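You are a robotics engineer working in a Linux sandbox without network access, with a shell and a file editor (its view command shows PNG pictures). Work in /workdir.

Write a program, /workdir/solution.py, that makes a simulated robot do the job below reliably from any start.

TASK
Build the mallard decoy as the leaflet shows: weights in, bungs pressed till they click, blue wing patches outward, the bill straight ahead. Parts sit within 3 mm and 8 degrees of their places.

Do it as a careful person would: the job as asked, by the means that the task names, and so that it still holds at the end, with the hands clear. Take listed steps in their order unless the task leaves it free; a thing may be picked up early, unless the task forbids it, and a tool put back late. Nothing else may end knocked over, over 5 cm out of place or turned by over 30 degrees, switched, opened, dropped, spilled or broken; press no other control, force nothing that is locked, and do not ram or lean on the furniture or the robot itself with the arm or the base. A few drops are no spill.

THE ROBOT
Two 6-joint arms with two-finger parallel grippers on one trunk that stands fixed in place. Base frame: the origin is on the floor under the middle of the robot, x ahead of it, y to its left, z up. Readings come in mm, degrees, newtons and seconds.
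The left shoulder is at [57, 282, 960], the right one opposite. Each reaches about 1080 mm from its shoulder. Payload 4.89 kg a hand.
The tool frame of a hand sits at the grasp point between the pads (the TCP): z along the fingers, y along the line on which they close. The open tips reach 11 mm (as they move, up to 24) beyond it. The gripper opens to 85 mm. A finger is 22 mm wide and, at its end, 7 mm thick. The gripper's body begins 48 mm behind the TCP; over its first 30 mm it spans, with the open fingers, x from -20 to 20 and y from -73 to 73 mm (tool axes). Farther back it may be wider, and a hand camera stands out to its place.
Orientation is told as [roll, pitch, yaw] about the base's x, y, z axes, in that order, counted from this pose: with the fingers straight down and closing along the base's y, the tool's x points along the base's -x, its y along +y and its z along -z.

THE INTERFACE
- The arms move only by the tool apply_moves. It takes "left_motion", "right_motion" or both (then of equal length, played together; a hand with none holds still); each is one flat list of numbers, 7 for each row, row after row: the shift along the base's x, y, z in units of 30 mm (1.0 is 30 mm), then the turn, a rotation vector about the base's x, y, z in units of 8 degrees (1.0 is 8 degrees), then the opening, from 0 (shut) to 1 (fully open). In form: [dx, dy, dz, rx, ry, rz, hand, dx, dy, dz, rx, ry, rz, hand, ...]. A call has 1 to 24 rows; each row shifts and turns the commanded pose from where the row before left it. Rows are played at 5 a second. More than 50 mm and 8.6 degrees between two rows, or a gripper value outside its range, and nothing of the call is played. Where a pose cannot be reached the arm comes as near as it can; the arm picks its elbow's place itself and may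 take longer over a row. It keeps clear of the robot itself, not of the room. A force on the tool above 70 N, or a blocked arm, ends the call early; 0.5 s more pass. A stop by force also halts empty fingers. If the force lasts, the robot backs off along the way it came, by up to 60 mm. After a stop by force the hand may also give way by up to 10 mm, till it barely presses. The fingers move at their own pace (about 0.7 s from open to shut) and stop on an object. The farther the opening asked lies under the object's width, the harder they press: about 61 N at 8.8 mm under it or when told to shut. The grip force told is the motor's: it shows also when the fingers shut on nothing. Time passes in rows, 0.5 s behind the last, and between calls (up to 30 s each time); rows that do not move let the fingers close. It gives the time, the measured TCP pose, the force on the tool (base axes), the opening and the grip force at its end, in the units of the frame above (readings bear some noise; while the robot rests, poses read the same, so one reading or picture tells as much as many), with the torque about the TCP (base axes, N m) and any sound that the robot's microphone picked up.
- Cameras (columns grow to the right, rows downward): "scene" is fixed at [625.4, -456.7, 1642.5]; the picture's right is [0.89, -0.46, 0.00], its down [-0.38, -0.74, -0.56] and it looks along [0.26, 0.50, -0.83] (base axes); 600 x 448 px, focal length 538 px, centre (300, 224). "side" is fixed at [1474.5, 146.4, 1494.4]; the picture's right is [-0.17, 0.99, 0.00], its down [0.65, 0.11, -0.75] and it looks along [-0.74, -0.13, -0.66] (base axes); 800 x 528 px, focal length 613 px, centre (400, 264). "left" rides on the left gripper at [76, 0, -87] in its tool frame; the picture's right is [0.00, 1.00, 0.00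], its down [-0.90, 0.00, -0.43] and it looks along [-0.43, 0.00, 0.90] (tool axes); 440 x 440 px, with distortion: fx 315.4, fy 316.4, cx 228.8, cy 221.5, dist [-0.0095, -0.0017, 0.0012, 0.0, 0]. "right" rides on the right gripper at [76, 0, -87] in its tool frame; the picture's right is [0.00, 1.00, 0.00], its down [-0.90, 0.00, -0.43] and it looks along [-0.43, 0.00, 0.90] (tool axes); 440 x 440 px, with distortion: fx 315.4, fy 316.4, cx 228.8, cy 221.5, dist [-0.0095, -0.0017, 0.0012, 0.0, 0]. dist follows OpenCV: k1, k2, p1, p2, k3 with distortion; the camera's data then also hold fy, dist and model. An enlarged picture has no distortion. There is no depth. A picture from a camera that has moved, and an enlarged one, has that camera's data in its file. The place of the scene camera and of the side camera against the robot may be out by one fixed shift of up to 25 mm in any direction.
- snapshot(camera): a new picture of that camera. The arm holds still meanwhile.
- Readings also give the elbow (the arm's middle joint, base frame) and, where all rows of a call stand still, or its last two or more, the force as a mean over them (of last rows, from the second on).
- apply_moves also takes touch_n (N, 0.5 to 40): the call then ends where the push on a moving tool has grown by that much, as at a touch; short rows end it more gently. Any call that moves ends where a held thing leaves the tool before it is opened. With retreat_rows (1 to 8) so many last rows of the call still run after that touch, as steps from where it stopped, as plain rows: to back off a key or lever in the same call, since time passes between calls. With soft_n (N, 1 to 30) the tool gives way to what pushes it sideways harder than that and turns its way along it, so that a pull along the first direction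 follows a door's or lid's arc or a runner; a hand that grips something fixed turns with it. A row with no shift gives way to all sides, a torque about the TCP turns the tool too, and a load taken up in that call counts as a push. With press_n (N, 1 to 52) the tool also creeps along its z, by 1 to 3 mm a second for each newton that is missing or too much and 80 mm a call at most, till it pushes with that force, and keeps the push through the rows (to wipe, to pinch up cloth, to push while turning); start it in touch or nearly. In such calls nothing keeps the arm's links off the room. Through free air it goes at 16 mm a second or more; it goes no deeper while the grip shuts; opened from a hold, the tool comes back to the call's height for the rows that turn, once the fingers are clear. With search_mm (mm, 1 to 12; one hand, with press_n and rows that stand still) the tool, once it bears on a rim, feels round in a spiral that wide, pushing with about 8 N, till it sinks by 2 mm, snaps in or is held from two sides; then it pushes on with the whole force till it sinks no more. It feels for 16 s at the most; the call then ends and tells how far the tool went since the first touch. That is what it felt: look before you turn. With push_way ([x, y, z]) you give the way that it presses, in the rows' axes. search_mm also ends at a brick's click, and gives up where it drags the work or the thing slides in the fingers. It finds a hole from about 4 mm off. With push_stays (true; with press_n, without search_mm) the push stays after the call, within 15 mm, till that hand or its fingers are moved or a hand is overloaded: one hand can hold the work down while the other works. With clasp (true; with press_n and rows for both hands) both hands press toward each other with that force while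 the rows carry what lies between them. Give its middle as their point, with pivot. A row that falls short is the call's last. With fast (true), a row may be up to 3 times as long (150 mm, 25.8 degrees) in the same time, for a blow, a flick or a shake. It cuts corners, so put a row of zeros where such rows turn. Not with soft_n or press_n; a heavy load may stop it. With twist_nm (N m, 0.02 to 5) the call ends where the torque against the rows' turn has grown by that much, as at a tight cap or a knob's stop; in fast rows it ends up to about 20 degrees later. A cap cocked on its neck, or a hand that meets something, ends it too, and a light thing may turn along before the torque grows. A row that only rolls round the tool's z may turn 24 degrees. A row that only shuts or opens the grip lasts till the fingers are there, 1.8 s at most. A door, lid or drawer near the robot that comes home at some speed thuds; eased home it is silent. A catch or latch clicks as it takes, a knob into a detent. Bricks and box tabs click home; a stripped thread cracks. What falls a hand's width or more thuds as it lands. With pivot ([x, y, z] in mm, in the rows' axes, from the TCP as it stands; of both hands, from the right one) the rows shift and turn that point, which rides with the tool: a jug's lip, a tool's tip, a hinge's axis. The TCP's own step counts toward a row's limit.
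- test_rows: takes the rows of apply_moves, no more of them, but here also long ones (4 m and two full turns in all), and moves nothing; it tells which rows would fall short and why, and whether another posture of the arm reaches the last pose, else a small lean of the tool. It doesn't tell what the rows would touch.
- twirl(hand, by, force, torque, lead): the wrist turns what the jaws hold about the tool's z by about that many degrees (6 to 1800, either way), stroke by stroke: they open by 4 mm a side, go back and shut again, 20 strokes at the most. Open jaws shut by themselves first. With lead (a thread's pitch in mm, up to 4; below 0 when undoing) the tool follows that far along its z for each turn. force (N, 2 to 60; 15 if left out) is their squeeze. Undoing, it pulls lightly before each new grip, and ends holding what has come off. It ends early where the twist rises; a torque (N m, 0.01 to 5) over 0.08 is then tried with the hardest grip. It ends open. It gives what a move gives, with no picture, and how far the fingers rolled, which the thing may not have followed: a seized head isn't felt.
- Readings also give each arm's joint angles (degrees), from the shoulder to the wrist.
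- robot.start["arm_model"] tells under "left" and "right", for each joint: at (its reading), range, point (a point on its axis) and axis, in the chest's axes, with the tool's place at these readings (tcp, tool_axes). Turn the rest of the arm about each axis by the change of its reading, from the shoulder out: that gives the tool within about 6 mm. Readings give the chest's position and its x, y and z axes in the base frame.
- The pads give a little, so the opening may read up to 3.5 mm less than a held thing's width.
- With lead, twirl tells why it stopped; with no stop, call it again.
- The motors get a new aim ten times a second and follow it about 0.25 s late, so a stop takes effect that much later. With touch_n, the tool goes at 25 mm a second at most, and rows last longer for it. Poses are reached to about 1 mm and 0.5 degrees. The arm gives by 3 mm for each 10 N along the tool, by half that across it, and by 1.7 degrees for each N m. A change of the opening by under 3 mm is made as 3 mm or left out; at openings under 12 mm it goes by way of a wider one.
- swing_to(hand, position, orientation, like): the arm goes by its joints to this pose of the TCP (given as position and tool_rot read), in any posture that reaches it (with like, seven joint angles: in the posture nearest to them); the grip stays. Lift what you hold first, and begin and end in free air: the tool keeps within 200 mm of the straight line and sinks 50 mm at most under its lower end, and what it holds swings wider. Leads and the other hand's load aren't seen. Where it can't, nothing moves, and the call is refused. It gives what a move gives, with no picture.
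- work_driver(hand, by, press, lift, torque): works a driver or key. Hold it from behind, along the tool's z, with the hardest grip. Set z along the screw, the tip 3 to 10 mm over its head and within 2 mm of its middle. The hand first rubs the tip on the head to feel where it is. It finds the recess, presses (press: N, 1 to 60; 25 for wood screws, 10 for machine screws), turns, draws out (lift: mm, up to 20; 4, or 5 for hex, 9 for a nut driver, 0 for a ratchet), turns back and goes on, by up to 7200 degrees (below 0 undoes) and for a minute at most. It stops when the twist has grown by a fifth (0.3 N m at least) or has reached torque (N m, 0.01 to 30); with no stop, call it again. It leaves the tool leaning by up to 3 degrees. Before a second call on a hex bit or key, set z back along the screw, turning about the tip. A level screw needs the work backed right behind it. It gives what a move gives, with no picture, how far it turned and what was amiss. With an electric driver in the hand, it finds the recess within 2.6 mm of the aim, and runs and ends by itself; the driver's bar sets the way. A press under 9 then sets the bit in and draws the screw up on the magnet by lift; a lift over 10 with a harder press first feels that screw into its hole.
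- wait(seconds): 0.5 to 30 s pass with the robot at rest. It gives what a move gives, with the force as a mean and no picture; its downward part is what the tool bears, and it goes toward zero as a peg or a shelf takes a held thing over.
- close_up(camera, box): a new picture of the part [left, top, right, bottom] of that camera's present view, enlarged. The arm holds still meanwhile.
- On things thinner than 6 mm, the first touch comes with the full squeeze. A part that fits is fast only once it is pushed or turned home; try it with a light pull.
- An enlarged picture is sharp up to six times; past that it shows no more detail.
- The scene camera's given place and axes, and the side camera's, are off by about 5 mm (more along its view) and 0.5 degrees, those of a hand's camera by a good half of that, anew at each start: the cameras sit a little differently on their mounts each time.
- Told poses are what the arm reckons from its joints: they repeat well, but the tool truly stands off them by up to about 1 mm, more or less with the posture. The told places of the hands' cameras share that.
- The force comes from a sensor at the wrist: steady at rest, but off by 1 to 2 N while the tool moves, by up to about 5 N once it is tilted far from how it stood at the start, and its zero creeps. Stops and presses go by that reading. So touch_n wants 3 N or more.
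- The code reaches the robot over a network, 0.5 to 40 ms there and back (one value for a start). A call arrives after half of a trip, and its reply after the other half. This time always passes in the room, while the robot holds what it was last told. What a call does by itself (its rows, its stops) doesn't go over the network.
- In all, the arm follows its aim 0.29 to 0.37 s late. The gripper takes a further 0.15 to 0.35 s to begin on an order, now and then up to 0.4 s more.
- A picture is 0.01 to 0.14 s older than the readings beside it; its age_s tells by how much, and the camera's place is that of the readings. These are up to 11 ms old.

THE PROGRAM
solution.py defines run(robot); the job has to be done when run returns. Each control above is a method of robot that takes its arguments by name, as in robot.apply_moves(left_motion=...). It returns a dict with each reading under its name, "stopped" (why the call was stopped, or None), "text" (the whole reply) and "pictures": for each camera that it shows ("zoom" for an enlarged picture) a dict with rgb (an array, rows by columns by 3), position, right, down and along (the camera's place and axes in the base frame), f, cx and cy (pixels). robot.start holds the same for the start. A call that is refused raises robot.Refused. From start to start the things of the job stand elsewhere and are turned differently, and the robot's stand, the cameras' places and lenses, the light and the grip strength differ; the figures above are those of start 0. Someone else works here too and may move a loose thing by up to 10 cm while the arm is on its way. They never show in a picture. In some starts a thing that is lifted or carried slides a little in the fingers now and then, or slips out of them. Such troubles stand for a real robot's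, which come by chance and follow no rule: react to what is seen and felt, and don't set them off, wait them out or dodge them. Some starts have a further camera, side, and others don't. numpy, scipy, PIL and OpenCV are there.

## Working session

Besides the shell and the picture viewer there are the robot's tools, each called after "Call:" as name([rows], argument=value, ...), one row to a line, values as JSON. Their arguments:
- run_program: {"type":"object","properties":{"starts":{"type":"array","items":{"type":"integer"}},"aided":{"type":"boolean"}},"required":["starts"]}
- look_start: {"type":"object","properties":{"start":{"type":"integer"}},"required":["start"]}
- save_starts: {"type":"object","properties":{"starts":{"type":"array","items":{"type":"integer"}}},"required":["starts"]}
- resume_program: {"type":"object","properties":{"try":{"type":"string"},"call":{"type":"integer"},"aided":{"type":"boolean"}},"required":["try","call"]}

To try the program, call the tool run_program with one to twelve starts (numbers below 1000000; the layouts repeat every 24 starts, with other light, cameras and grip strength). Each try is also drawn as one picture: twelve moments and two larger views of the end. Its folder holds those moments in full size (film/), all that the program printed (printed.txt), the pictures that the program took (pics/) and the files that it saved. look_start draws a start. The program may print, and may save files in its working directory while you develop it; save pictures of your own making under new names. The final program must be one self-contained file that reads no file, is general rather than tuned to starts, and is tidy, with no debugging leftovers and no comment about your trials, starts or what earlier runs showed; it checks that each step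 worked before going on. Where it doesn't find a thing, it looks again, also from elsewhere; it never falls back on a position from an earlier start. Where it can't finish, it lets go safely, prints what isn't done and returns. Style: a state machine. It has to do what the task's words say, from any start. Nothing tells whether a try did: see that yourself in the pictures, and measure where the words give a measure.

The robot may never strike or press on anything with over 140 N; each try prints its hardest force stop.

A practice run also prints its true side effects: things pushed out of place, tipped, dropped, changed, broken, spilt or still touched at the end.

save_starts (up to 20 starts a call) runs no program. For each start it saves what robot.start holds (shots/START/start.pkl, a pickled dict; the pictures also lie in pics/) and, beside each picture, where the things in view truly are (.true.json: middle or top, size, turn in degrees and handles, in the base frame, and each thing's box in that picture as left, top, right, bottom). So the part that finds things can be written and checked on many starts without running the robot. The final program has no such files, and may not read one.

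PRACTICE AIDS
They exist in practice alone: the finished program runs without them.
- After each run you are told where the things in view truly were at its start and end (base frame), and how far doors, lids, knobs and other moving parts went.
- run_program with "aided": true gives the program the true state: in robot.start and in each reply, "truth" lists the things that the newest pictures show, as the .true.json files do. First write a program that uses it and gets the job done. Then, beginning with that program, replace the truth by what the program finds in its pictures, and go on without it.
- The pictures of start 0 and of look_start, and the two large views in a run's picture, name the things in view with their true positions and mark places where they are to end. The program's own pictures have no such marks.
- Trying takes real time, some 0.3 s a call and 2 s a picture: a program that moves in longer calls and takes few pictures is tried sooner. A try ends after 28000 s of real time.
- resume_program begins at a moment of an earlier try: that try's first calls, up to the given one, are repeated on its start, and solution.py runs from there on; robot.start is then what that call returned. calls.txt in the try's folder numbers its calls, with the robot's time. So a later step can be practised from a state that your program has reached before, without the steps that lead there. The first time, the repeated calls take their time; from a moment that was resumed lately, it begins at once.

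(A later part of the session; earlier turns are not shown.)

```bash
cd /workdir; cat src/03_vision.py src/03b_world.py
```

```text
# ---------------------------------------------------------------------------------- measuring

NOMINAL_MOUNT = pose([[0, -0.9027, -0.4303], [1, 0, 0], [0, -0.4303, 0.9027]], (76.5, 0, -87))
DRAWS = np.random.default_rng(0).normal(size=(4000, 6)) * np.linspace(0, 1.3, 4000)[:, None] ** 0.3


class View:
    """An undistorted picture from a hand's camera, and what of the robot is in its way."""

    def __init__(self, picture, camera, in_the_way=()):
        self.image = cv2.GaussianBlur(picture["rgb"].astype(np.float32), (0, 0), 0.5)
        self.focal = picture["f"]
        self.centre = np.array([picture["cx"], picture["cy"]]) - 0.5
        self.camera, self.eye, self.in_the_way = camera, camera[:3, 3], list(in_the_way)

    def pixels(self, points):
        local = (points - self.eye) @ self.camera[:3, :3]
        return local[..., :2] / np.maximum(local[..., 2:], 1) * self.focal + self.centre

    def frames(self, points, border=3):
        pixels = self.pixels(points)
        return np.all((pixels > border) & (pixels < np.array(self.image.shape[1::-1]) - 1 - border), -1)

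    def at_height(self, pixels, height):
        """The points at this height that the pixels show."""
        rays = vectors(*np.moveaxis((pixels - self.centre) / self.focal, -1, 0), 1) @ self.camera[:3, :3].T
        return self.eye + rays * ((height - self.eye[2]) / np.minimum(rays[..., 2], -0.05))[..., None]

    def shows(self, points, others=(), border=3):
        """Which points lie in the picture and are hidden neither by the robot nor by the others."""
        shown = self.frames(points, border)
        for shape, where in self.in_the_way + list(others):
            back = inv(where)
            eye, local = moved(back, self.eye), moved(back, points)
            near = shown & (norm(np.cross(shape.middle - eye, unit(local - eye)), axis=1) < shape.radius + 2)
            if near.any():
                shown[near] = ~shape.hides(eye, local[near], slack=-0.8)
        return shown

    def read(self, image, points):
        """An image's values at the points, which come as rows by columns."""
        pixels = self.pixels(points).astype(np.float32)
        return cv2.remap(image, pixels[..., 0], pixels[..., 1], cv2.INTER_LINEAR,
                         borderMode=cv2.BORDER_REPLICATE)


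class Scan:
    """The edges that a view shows across the outline expected of a shape."""

    def __init__(self, view, shape, where, pivot, reach, others):
        self.pixel = norm(moved(where, shape.middle) - view.eye) / view.focal
        points, directions = shape.edges(moved(inv(where), view.eye), self.pixel)
        points, directions = moved(where, points), directions @ where[:3, :3].T
        shown = view.shows(points, others)
        self.points, rays = points[shown], unit(points[shown] - view.eye)
        across = unit(np.cross(rays, directions[shown]))
        lever = np.radians(np.cross(self.points - pivot[:3, 3], across))
        self.rates = np.c_[across @ pivot[:3, :3], lever @ pivot[:3, :3]]
        self.step = self.pixel / 2
        self.half = int(reach / self.step) + 6
        if not shown.any():
            return
        offsets = np.arange(-self.half - 2, self.half + 3)[:, None] * self.step
        lines = self.points[:, None] + across[:, None] * offsets
        along = np.cross(across, rays)[:, None] * self.pixel
        colours = sum(view.read(view.image, lines + k * along) for k in (-1.3, 0, 1.3)) / 3
        self.slope = norm(colours[:, 4:] - colours[:, :-4], axis=2)
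        peaks = (self.slope >= np.roll(self.slope, 1, 1)) & (self.slope > np.roll(self.slope, -1, 1))
        peaks[:, [0, -1]] = False
        self.strength = np.maximum(self.slope - 0.7 * cv2.blur(self.slope, (13, 1)), 0) * peaks

    def votes(self, steps, blur):
        """How much of the outline would lie on edges after each of the small steps."""
        width = max(blur / self.step, 1)
        spread = cv2.GaussianBlur(np.minimum(self.strength / 10, 1) ** 2, (int(width * 5) | 1, 1), width)
        spread = np.minimum(spread * width * 2.5, 1)
        spread -= 0.5 * spread.mean(1, keepdims=True)
        spread[:, [0, -1]] = 0
        columns = np.clip(np.rint(self.rates @ steps.T / self.step) + self.half, 0, 2 * self.half)
        return np.take_along_axis(spread, columns.astype(int), 1).sum(0)

    def nearest(self, blur):
        """For each point the offset to its likeliest edge, and the trust in that edge."""
        offsets = np.arange(-self.half, self.half + 1) * self.step
        liking = np.sqrt(self.strength) * np.exp(-0.5 * (offsets / max(blur, self.pixel)) ** 2)
        rows, best = np.arange(len(liking)), np.clip(liking.argmax(1), 1, 2 * self.half - 1)
        before, at, after = (self.slope[rows, best + k] for k in (-1, 0, 1))
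        fraction = np.clip(0.5 * (before - after) / np.minimum(before - 2 * at + after, -1e-6), -1, 1)
        return offsets[best] + fraction * self.step, np.minimum(self.strength[rows, best] / 10, 1) ** 2


@dataclass
class Fit:
    """A measured pose, the share of the visible outline that lies on edges, and its length."""
    pose: np.ndarray
    support: float = 0.0
    count: int = 0


def fit_outline(sights, guess, doubt, pivot=None, others=()):
    """Fits a pose to (view, shape) pairs.

    The doubt tells how far the guess may be off along and about the axes of the pivot; those of the
    base, placed in the guess's origin, if there is none.
    """
    pivot = shift(*guess[:3, 3]) if pivot is None else pivot
    doubt = np.asarray(doubt, float) + 1e-3
    span = max(doubt[:3].max(), np.radians(doubt[3:].max()) * min(sights[0][1].radius, 80) * 0.7)
    change = np.zeros(6)

    def placed():
        return pivot @ twist(change) @ inv(pivot) @ guess

    def scans(reach):
        about = pivot @ shift(*change[:3])
        made = [Scan(view, shape, placed(), about, reach, others) for view, shape in sights]
        return [scan for scan in made if len(scan.points)]

    share = 1.0
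    while share * span > 0.5:
        steps, found = DRAWS * doubt * share, scans(3 * share * span)
        if not found:
            return Fit(guess)
        votes = sum(scan.votes(steps, max(share * span / 5, 0.25)) for scan in found)
        votes /= sum(len(scan.points) for scan in found)
        change += steps[np.argmax(votes - 0.006 * np.sum(((change + steps) / doubt) ** 2, 1))]
        share *= 0.45
    for blur in (0.8, 0.5, 0.35):
        found = scans(2.5 * blur)
        if not found:
            return Fit(guess)
        rates = np.concatenate([scan.rates for scan in found])
        offsets, trust = np.concatenate([scan.nearest(blur) for scan in found], 1)
        pixel = np.concatenate([np.full(len(scan.points), scan.pixel) for scan in found])
        noise, step = np.maximum(0.35 * blur, 0.4 * pixel), np.zeros(6)
        for _ in range(6):
            weights = trust / (1 + ((offsets - rates @ step) / noise) ** 2) ** 2 / (2.5 * noise) ** 2
            step = np.linalg.solve(rates.T @ (rates * weights[:, None]) + np.diag(doubt ** -2),
                                   rates.T @ (weights * offsets) - change / doubt ** 2)
        change += step
    on_edge = (trust > 0.15) & (np.abs(offsets - rates @ step) < np.maximum(0.3, 0.8 * pixel))
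    return Fit(placed(), on_edge.mean(), len(on_edge))


# ---------------------------------------------------------------------------------- the table

MAP_CORNER, MAP_SIZE = np.array([450.0, -800.0]), (900, 1600)    # in cells of 1 mm
NEAR_CORNER, PART_CORNER, FAR_CORNER = (612, -615), (1175, 640), (1250, 640)    # parts lie short of the far edge
BENCH_HEIGHT, RAIL_HEIGHT, RAIL_DISTANCE, LINK_RADIUS = 740.0, 290, 645, 50


def cells(points):
    index = np.clip(np.rint(points[..., :2] - MAP_CORNER), 0, np.array(MAP_SIZE) - 1).astype(int)
    return index[..., 0], index[..., 1]


def disc(radius):
    return cv2.getStructuringElement(cv2.MORPH_ELLIPSE, (2 * radius + 1,) * 2)


class Relief:
    """How high things stand over each spot of the table, widened by more and more."""

    def __init__(self, table, things):
        heights = np.full(MAP_SIZE, table, np.float32)
        heights[:, np.abs(np.arange(MAP_SIZE[1]) + MAP_CORNER[1]) > RAIL_DISTANCE] += RAIL_HEIGHT
        for thing in things:
            points = thing.points()
            np.maximum.at(heights, cells(points), points[:, 2].astype(np.float32))
        self.tight = cv2.morphologyEx(cv2.dilate(heights, disc(2)), cv2.MORPH_CLOSE, disc(2))
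        self.roomy = cv2.dilate(heights, disc(7))
        self.broad = cv2.dilate(self.roomy, np.ones((2 * LINK_RADIUS - 19,) * 2, np.uint8))

    def crowding(self, tools, points):
        """A cost for hands that stand close to something; infinite for those that touch it."""
        behind = points[:, 2].max() - points[:, 2]
        costs = [np.zeros(0)]
        for first in range(0, len(tools), 100):
            spread = moved(tools[first:first + 100], points)
            at, heights = cells(spread), spread[..., 2] - 1.2
            room = (heights - self.tight[at] - 0.01 * behind).min(1)
            spare = (heights - self.roomy[at] - 0.07 * behind).min(1)
            costs.append(np.where(room > 0, np.clip(-spare / 3, 0, 3), np.inf))
        return np.concatenate(costs)

    def strikes(self, links):
        return np.any(links[..., 2] - LINK_RADIUS < self.broad[cells(links)], -1)


class World:
    """What is known of the table."""

    def __init__(self):
        self.table, self.levels = BENCH_HEIGHT, []
        self.body = None
        self.fixtures = []    # what has to stay where it is
        self.loose = []
        self.phantoms = []    # what was taken for a part and, from close by, was none
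        self.missed = []      # tool poses at which a grasp has failed
        self.seated = {}      # for each step that is done, its part's pose on the body

    def level(self, height):
        """Takes in one more measure of the table's height."""
        self.levels.append(height)
        rise = np.median(self.levels) - self.table
        self.table += rise
        for thing in self.fixtures + self.loose:
            thing.pose = shift(z=rise) @ thing.pose

    def on_body(self, frame):
        return inv(self.body.pose) @ frame

    def seat(self, step, height):
        """The pose for a step's part at this height; it follows the dowel, which may lean a little."""
        place = moved(self.seated[DOWEL_STEP], (0, 0, 48))[:2] if step.on_dowel else step.place
        return self.body.pose @ shift(*place, height)

    def open_steps(self):
        return [step for step in STEPS if step not in self.seated]

    def landmarks(self, *without):
        """The shape of the body with the parts that sit fast in it, and the things that may hide it."""
        fast = tuple(step for step in self.seated if step.tight)
        return assembly(fast), self.blockers(self.body, *fast, *without)

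    def things(self, *without):
        """All things but the named ones; a seated part is named by its step."""
        fitted = [Thing(step.kind, self.body.pose @ where) for step, where in self.seated.items() if step not in without]
        return [thing for thing in [self.body] + self.fixtures + self.loose if thing and thing not in without] + fitted

    def blockers(self, *without):
        return [(thing.kind.shape, thing.pose) for thing in self.things(*without)]

    def relief(self, *without):
        return Relief(self.table, self.things(*without))

    def ceiling(self):
        """Above this height the hand and its load pass over the decoy and the parts."""
        tops = [thing.points()[:, 2].max() for thing in self.things(*self.fixtures)]
        return max([self.table + 75] + tops) + 25
```

```bash
cd /workdir; cat src/04_finder.py
```

```text
# ---------------------------------------------------------------------------------- finding
# A tone is the logarithm of red over green, of blue over green and of brightness, less the table's.

TONE_AXES = np.float32([[1, 0, 1 / 3], [-1, -1, 1 / 3], [0, 1, 1 / 3]])
TONES = {  # the mean and the spread where the surface faces up, where it faces aside, and in glare
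    WHITE: [((-0.15, 0.17, 0.46), (0.035, 0.035, 0.18)), ((-0.13, 0.15, 0.15), (0.045, 0.05, 0.35))],
    BLACK: [((-0.17, 0.22, -0.77), (0.045, 0.05, 0.22)), ((-0.12, 0.17, -1.0), (0.08, 0.09, 0.25))],
    GREY: [((-0.16, 0.24, -0.15), (0.05, 0.06, 0.2)), ((-0.08, 0.14, -0.68), (0.07, 0.09, 0.24))],
    RED: [((0.23, 0.09, -0.36), (0.07, 0.045, 0.18)), ((0.27, 0.05, -0.61), (0.09, 0.08, 0.2))],
    GREEN: [((-0.6, 0.02, -0.47), (0.15, 0.08, 0.22)), ((-0.5, -0.06, -0.72), (0.2, 0.09, 0.24))],
    YELLOW: [((-0.02, -0.53, 0.07), (0.04, 0.17, 0.14)), ((0, -0.47, -0.15), (0.05, 0.17, 0.25))],
    BLUE: [((-0.32, 0.82, -0.28), (0.14, 0.24, 0.18)), ((-0.32, 0.82, -0.45), (0.15, 0.25, 0.25))],
    BROWN: [((-0.05, 0.06, -0.06), (0.025, 0.025, 0.14)), ((-0.035, 0.05, -0.35), (0.035, 0.04, 0.22))],
    DARK_BROWN: [((-0.055, 0.11, -0.2), (0.028, 0.03, 0.14)), ((-0.05, 0.1, -0.5), (0.06, 0.07, 0.35))],
    PALE_WOOD: [((-0.015, -0.055, 0.28), (0.028, 0.03, 0.13)), ((0.02, -0.08, -0.2), (0.035, 0.04, 0.25)),
                ((-0.12, -0.005, 0.29), (0.045, 0.035, 0.08))],
    OAK: [((0.077, -0.1, -0.02), (0.025, 0.035, 0.12)), ((0.11, -0.135, -0.7), (0.05, 0.07, 0.22))]}
BARE_TABLE, SHADOW = ((0, 0, 0), (0.013, 0.013, 0.06)), ((0.003, 0.003, -0.25), (0.022, 0.025, 0.3))
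STANDING, ANY_HEIGHT, FALLEN = (1, 1, 0, 0, 0, 1), (1, 1, 1, 0, 0, 1), (1, 1, 1, 1, 1, 1)    # freedoms
CHANCE = np.random.default_rng(1)


class Sight:
    """The tones of a view, and how well the table and the known things account for them."""

    def __init__(self, view, table, known, corner):
        self.view, size = view, view.image.shape[1::-1]
        coarse = np.stack(np.meshgrid(*(np.arange(1.5, length, 4) for length in size)), -1)
        ground = view.at_height(coarse, table)
        inside = np.all((ground[..., :2] > NEAR_CORNER) & (ground[..., :2] < corner), -1)
        shown = view.shows(ground.reshape(-1, 3), border=0).reshape(inside.shape)
        usable = cv2.erode(shown.astype(np.uint8), disc(1)) & inside
        self.usable = cv2.resize(usable, size, interpolation=cv2.INTER_NEAREST) > 0
        self.usable[[0, -1]] = self.usable[:, [0, -1]] = False
        self.depth = np.full(self.usable.shape, 9999, np.float32)
        marks = [self.cover(thing) for thing in known]
        tone = np.log(view.image + 12) @ TONE_AXES
        small = cv2.resize(tone, usable.shape[::-1], interpolation=cv2.INTER_AREA)
        bare = (self.usable & (self.depth > 9000))[2::4, 2::4]
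        base = np.median(small[bare] if bare.any() else small[0], 0) + 0 * small
        for blur, spread in ((20, (0.03, 0.03, 0.4)), (12, (0.02, 0.02, 0.22)), (7, (0.018, 0.018, 0.14))):
            weight = np.float32(bare * np.exp(-0.5 * np.sum(((small - base) / spread) ** 2, -1)))
            base += (cv2.GaussianBlur((small - base) * weight[..., None], (0, 0), blur)
                     / (cv2.GaussianBlur(weight, (0, 0), blur)[..., None] + 0.03))
        self.tone = tone - cv2.resize(base, size)
        self.explained = np.maximum(self.likelihood([BARE_TABLE]), self.likelihood([SHADOW]) - 1.5).clip(-1)
        for masks in marks:
            self.explain(masks)

    def likelihood(self, tones):
        """For each pixel, the logarithm of its likelihood under the best of these tones."""
        return np.max([np.square((self.tone - mean) / spread) @ np.float32([-0.5] * 3) - np.log(15.75 * spread.prod())
                       for mean, spread in np.float32(tones)], 0).astype(np.float32)

    def cover(self, thing):
        """Notes what a thing hides; returns where each of its colours may show."""
        view, shape, points = self.view, thing.kind.shape, thing.points()
        facing = np.sum((shape.normals @ thing.pose[:3, :3].T) * (view.eye - points), 1) > 0
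        shown = facing & view.frames(points, 0)
        columns, rows = np.rint(view.pixels(points[shown])).astype(int).T
        gap = int(0.7 * shape.spacing * view.focal / norm(thing.middle() - view.eye)) + 1
        depth = np.full_like(self.depth, 9999)
        np.minimum.at(depth, (rows, columns), np.float32((points[shown] - view.eye) @ view.camera[:3, 2]))
        self.depth = np.minimum(self.depth, cv2.erode(depth, disc(gap)))
        if thing.kind is LEAFLET:
            self.usable &= cv2.erode(depth, disc(gap + 8)) > 9000
            return {}
        masks = {}
        for colour in np.setdiff1d(shape.colours[shown], UNKNOWN):
            mask, own = np.zeros(depth.shape, np.uint8), shape.colours[shown] == colour
            mask[rows[own], columns[own]] = 1
            masks[colour] = cv2.dilate(mask, disc(gap + 2)) > 0
        return masks

    def explain(self, masks):
        for colour, mask in masks.items():
            self.explained[mask] = np.maximum(self.explained, self.likelihood(TONES[colour]) + 0.5)[mask]

    def gains(self, colours):
        """For each colour, lit and shaded: how much better it would account for each pixel."""
        return np.array([np.clip((self.likelihood(TONES[colour][shaded::2]) - self.explained) / 2.5, -1, 1) * self.usable
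                         for colour in colours for shaded in (0, 1)])


@lru_cache(maxsize=None)
def tumbles(kind):
    """Orientations that a fallen part may have, the likelier the lower it lies; some are upright."""
    points = kind.shape.points[::5] - kind.shape.points.mean(0)
    rotations = Rotation.random(20000, 1).as_matrix()
    odds = np.exp(np.min(np.float32(rotations[:, 2]) @ np.float32(points.T), 1) / kind.shape.radius * 8).astype(float)
    return np.r_[rotations[CHANCE.choice(len(odds), 3000, p=odds / odds.sum())], spins(720)[:, :3, :3]]


class Search:
    """Looks for the pose in which a kind of thing accounts best for the tones of some sights."""

    def __init__(self, kind, sights, heights, table):
        self.kind, self.sights, self.heights, self.table = kind, sights, heights, table
        shape = kind.shape
        picks = CHANCE.permutation(np.flatnonzero(shape.colours != UNKNOWN))[:1500]
        picks = picks[~shape.encloses(shape.points[picks] + 0.3 * shape.normals[picks], -0.2)][:900]
        self.points, self.normals = np.float32(shape.points[picks]), np.float32(shape.normals[picks])
        colours, self.colours = np.unique(shape.colours[picks], return_inverse=True)
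        self.rarity = np.float32(np.minimum(len(picks) / np.bincount(self.colours), 12) ** 0.5)[self.colours]
        self.gains = [sight.gains(colours) for sight in sights]

    def scores(self, poses, count):
        """For each pose: the area that it accounts for, and the area that it would cover."""
        points, normals = self.points[:count], self.normals[:count]
        layers = 2 * self.colours[:count] + (np.float32(poses[:, 2, :3]) @ normals.T < 0.6)
        scores, areas = np.zeros((2, len(poses)))
        middles = poses[:, :3, :3] @ self.kind.shape.middle + poses[:, :3, 3]
        for sight, gains in zip(self.sights, self.gains):
            view, (height, width) = sight.view, sight.depth.shape
            near = view.frames(middles, -self.kind.shape.radius * view.focal / norm(middles[0] - view.eye))
            local = np.float32(inv(view.camera) @ poses[near])
            x, y, z = (local[:, axis, :3] @ points.T + local[:, axis, 3:] for axis in range(3))
            z = np.maximum(z, 50)
            facing = -np.einsum("nji,nj->ni", local[:, :3, :3], local[:, :3, 3]) @ normals.T - np.sum(points * normals, 1)
            columns = np.clip(x / z * view.focal + np.float32(view.centre[0] + 0.5), 0, width - 1).astype(np.int32)
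            rows = np.clip(y / z * view.focal + np.float32(view.centre[1] + 0.5), 0, height - 1).astype(np.int32)
            pixels = rows * width + columns
            area = np.maximum(facing, 0) / (z * z * z) * sight.usable.take(pixels) * self.rarity[:count]
            gain = gains.take(layers[near] * (height * width) + pixels) * (z < sight.depth.take(pixels) + 6)
            scores[near] += np.sum(area * gain, 1)
            areas[near] += area.sum(1)
        scale = self.kind.shape.spacing ** 2 * len(self.kind.shape.points) / len(points) * 1e5
        return scores * scale, areas * scale

    def seeds(self, rotations, count):
        """Poses that put a point of the thing on a pixel of that point's colour."""
        poses = []
        for layer in range(self.colours.max() + 1):
            own = self.points[self.colours == layer]
            odds = [cv2.blur(np.maximum(gains[2 * layer], gains[2 * layer + 1]), (3, 3)) for gains in self.gains]
            odds = np.maximum(odds, 0).astype(float) ** 3 + 1e-9
            draws = CHANCE.choice(odds.size, count // (self.colours.max() + 1), p=odds.ravel() / odds.sum())
            sights, rows, columns = np.unravel_index(draws, odds.shape)
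            for index, sight in enumerate(self.sights):
                pixels = np.c_[columns, rows][sights == index]
                turned = CHANCE.choice(rotations, len(pixels))
                anchors = np.einsum("nij,nj->ni", turned, CHANCE.choice(own, len(pixels)))
                rise = anchors[:, 2] - np.min(turned[:, 2] @ self.points.T, 1)
                spots = sight.view.at_height(pixels, self.table + rise)
                raised = sight.view.at_height(pixels, self.table + DECK + rise)
                on_deck = (self.heights[cells(raised)] > self.table + DECK - 5) & (CHANCE.random(len(pixels)) < 0.8)
                made = np.tile(np.eye(4), (len(pixels), 1, 1))
                made[:, :3, :3], made[:, :3, 3] = turned, np.where(on_deck[:, None], raised, spots) - anchors
                poses.append(made)
        return np.concatenate(poses)

    def rested(self, poses):
        """The poses, lowered where they hover and raised where they cut the table."""
        points = moved(poses, self.points[:300])
        gap = np.min(points[..., 2] - self.heights[cells(points)], 1)
        poses[:, 2, 3] -= np.minimum(np.maximum(gap - 1, 0), points[..., 2].min(1) - self.table - 0.2)
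        return poses

    def climb(self, poses, freedom, size):
        """Improves the poses by ever smaller random steps, and returns the best."""
        shape = self.kind.shape
        for count in np.geomspace(120, 900, 13).astype(int):
            tries = max(25, 250 // len(poses))
            steps = CHANCE.choice(DRAWS, (len(poses), tries)) * freedom * size * np.repeat([shape.radius / 5, 18], 3)
            steps[:, 0] = 0
            spin = Rotation.from_rotvec(steps[..., 3:].reshape(-1, 3), degrees=True).as_matrix()
            brood = np.repeat(poses, tries, 0)
            middles = brood[:, :3, :3] @ shape.middle + brood[:, :3, 3]
            brood[:, :3, :3] = spin @ brood[:, :3, :3]
            brood[:, :3, 3] = middles + steps[..., :3].reshape(-1, 3) - brood[:, :3, :3] @ shape.middle
            brood = self.rested(brood) if freedom[3] else brood
            scores = self.scores(brood, count)[0].reshape(-1, tries)
            order = np.argsort(-scores.max(1))[:max(2, int(len(poses) * 0.75))]
            poses, size = brood[order * tries + scores[order].argmax(1)], size * 0.76
        return self.rated(poses[0])

    def rated(self, where):
        (score,), (area,) = self.scores(where[None], 900)
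        return Find(Thing(self.kind, where), score, score / (area + 0.15 * self.kind.shape.radius ** 2))

    def anywhere(self, freedom):
        fallen = bool(freedom[3])
        poses = self.seeds(tumbles(self.kind) if fallen else spins(360)[:, :3, :3], 6000 if fallen else 2500)
        if not fallen:
            poses[:, 2, 3] = self.table
        return self.climb(poses[np.argsort(-self.scores(poses, 120)[0])[:50 if fallen else 20]], freedom, 1.0)


@dataclass
class Find:
    thing: Thing
    score: float
    quality: float


def polished(views, shape, thing, doubt, others=()):
    """The outline fit for a thing that was found by its tones."""
    sights = [(view, shape) for view in views if view.frames(thing.points()[::20]).mean() > 0.15]
    return fit_outline(sights, thing.pose, doubt, shift(*thing.middle()), others) if sights else Fit(thing.pose)


def tidied(kind, where):
    """Of the poses in which a round part looks the same, the most upright one, its y level."""
    if kind.is_reversible and tilt(where) > 90:
        where = where @ end_over_end(kind)
    return where @ turn(z=np.degrees(np.arctan2(where[2, 1], where[2, 0]))) if kind.is_round and tilt(where) > 1 else where


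class Finder:
    """Finds things in some views, one after the other, each in the pixels that are still unaccounted for."""

    def __init__(self, views, table, known, corner=PART_CORNER):
        self.table, self.known = table, list(known)
        self.sights = [Sight(view, table, known, corner) for view in views]

    def search(self, kind):
        return Search(kind, self.sights, Relief(self.table, self.known).tight, self.table)

    def claim(self, thing):
        self.known.append(thing)
        for sight in self.sights:
            sight.explain(sight.cover(thing))

    def confirms(self, thing, least=0.3):
        """Claims a thing if it is where it was expected."""
        there = self.search(thing.kind).rated(thing.pose).quality > least
        if there:
            self.claim(thing)
        return there

    def best(self, kind, may_lie):
        search = self.search(kind)
        finds = [search.anywhere(STANDING)] + [search.anywhere(FALLEN) for _ in range(2 * may_lie)]
        return max(finds, key=lambda find: find.score)

    def parts(self, kinds, may_lie):
        """The parts that can be found; of two that lay claim to one spot, the better fit has it."""
        wanted, found = Counter(kinds), []
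        finds = {kind: self.best(kind, may_lie) for kind in wanted}
        while finds:
            kind = max(finds, key=lambda each: finds[each].score)
            find = finds.pop(kind)
            if find.quality < 0.3:
                continue
            if self.search(kind).rated(find.thing.pose).score > 0.8 * find.score:
                note(f"found {kind.name} q {find.quality:.2f} s {find.score:.0f} at {find.thing.middle()} tilt {tilt(find.thing.pose):.0f} {find.thing.is_sure}")  # dev
                find.thing.is_sure = not may_lie
                self.claim(find.thing)
                found.append(find.thing)
                wanted[kind] -= 1
            if wanted[kind]:
                finds[kind] = self.best(kind, may_lie)
        return found


def find_body(world, views):
    """Puts the body where the views show it; tells whether they do."""
    known = bool(world.levels)
    find = Finder(views, world.table, world.fixtures).search(BODY).anywhere(STANDING if known else ANY_HEIGHT)
    doubt = (4, 4, 0.7 if known else 5, 0, 0, 2)
    fit = polished(views, assembly(tuple(world.seated)), find.thing, doubt)
    note(f"body found q {find.quality:.2f} support {fit.support:.2f} n {fit.count} at {untwist(fit.pose)} from {untwist(find.thing.pose)}")  # dev
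    if fit.support < 0.5 or fit.count < 50:
        if known:
            world.body.is_sure = False
        return False
    world.body = Thing(BODY, fit.pose)
    if not known:
        world.level(fit.pose[2, 3])
    return True


def find_leaflet(world, views):
    find = Finder(views, world.table, [world.body], FAR_CORNER).search(LEAFLET).anywhere(STANDING)
    guesses = [Thing(LEAFLET, find.thing.pose @ shift(y=along)) for along in (0, -35, 35, -70, 70)]
    fit = max((polished(views, LEAFLET.shape, guess, (15, 15, 0, 0, 0, 4)) for guess in guesses),
              key=lambda fit: fit.support)
    note(f"leaflet q {find.quality:.2f} support {fit.support:.2f} n {fit.count} at {untwist(fit.pose)} from {untwist(find.thing.pose)}")  # dev
    return [Thing(LEAFLET, fit.pose)] if find.quality > 0.15 else []


def take_stock(world, views, may_lie):
    """Fills the world with what the views show; tells whether nothing is missing."""
    if not find_body(world, views):
        return False
    earlier, world.loose = world.loose, []
    world.fixtures = find_leaflet(world, views) or [thing for thing in world.fixtures if thing.kind is LEAFLET]
    finder = Finder(views, world.table, world.things() + world.phantoms)
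    wanted = Counter(step.kind for step in world.open_steps())
    blocks = finder.parts([BLOCK], may_lie=False)
    world.fixtures += blocks
    expected = [(Thing(DOWEL, block.pose @ shift(z=6)), -0.2) for block in blocks]
    for part, least in expected + [(part, 0.3) for part in earlier if part.is_sure]:
        if wanted[part.kind] and finder.confirms(part, least):
            wanted[part.kind] -= 1
            world.loose.append(part)
    found = finder.parts(list(wanted.elements()), may_lie)
    world.loose += found
    return len(found) == sum(wanted.values())


def identify(world, part, wide_views, close_views):
    """The fit for a part that may lie in any way."""
    find = Finder(wide_views, world.table, world.things(part)).best(part.kind, may_lie=True)
    return polished(close_views, part.kind.shape, find.thing, (3, 3, 3, 10, 10, 10), world.blockers(part))


def shows_weight(world, view, step):
    """Tells whether the bore shows the blue grey of a weight's top rather than its own brown."""
    seat, tones = world.body.pose @ step.seat(), []
    top = np.concatenate([circle(radius, 30) for radius in (2, 4, 6)])
    for points in (moved(seat, top), moved(seat, circle(13, DECK - step.home + 1.2))):
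        points = points[view.shows(points, world.blockers(step))]
        if len(points) < 10:
            return False
        tones.append(np.median(np.log(view.read(view.image, points[None])[0] + 12) @ TONE_AXES, 0))
    redder, bluer, _ = tones[0] - tones[1]
    note(f"bore: {bluer - redder:.2f}")  # dev
    return bluer - redder > -0.1
```

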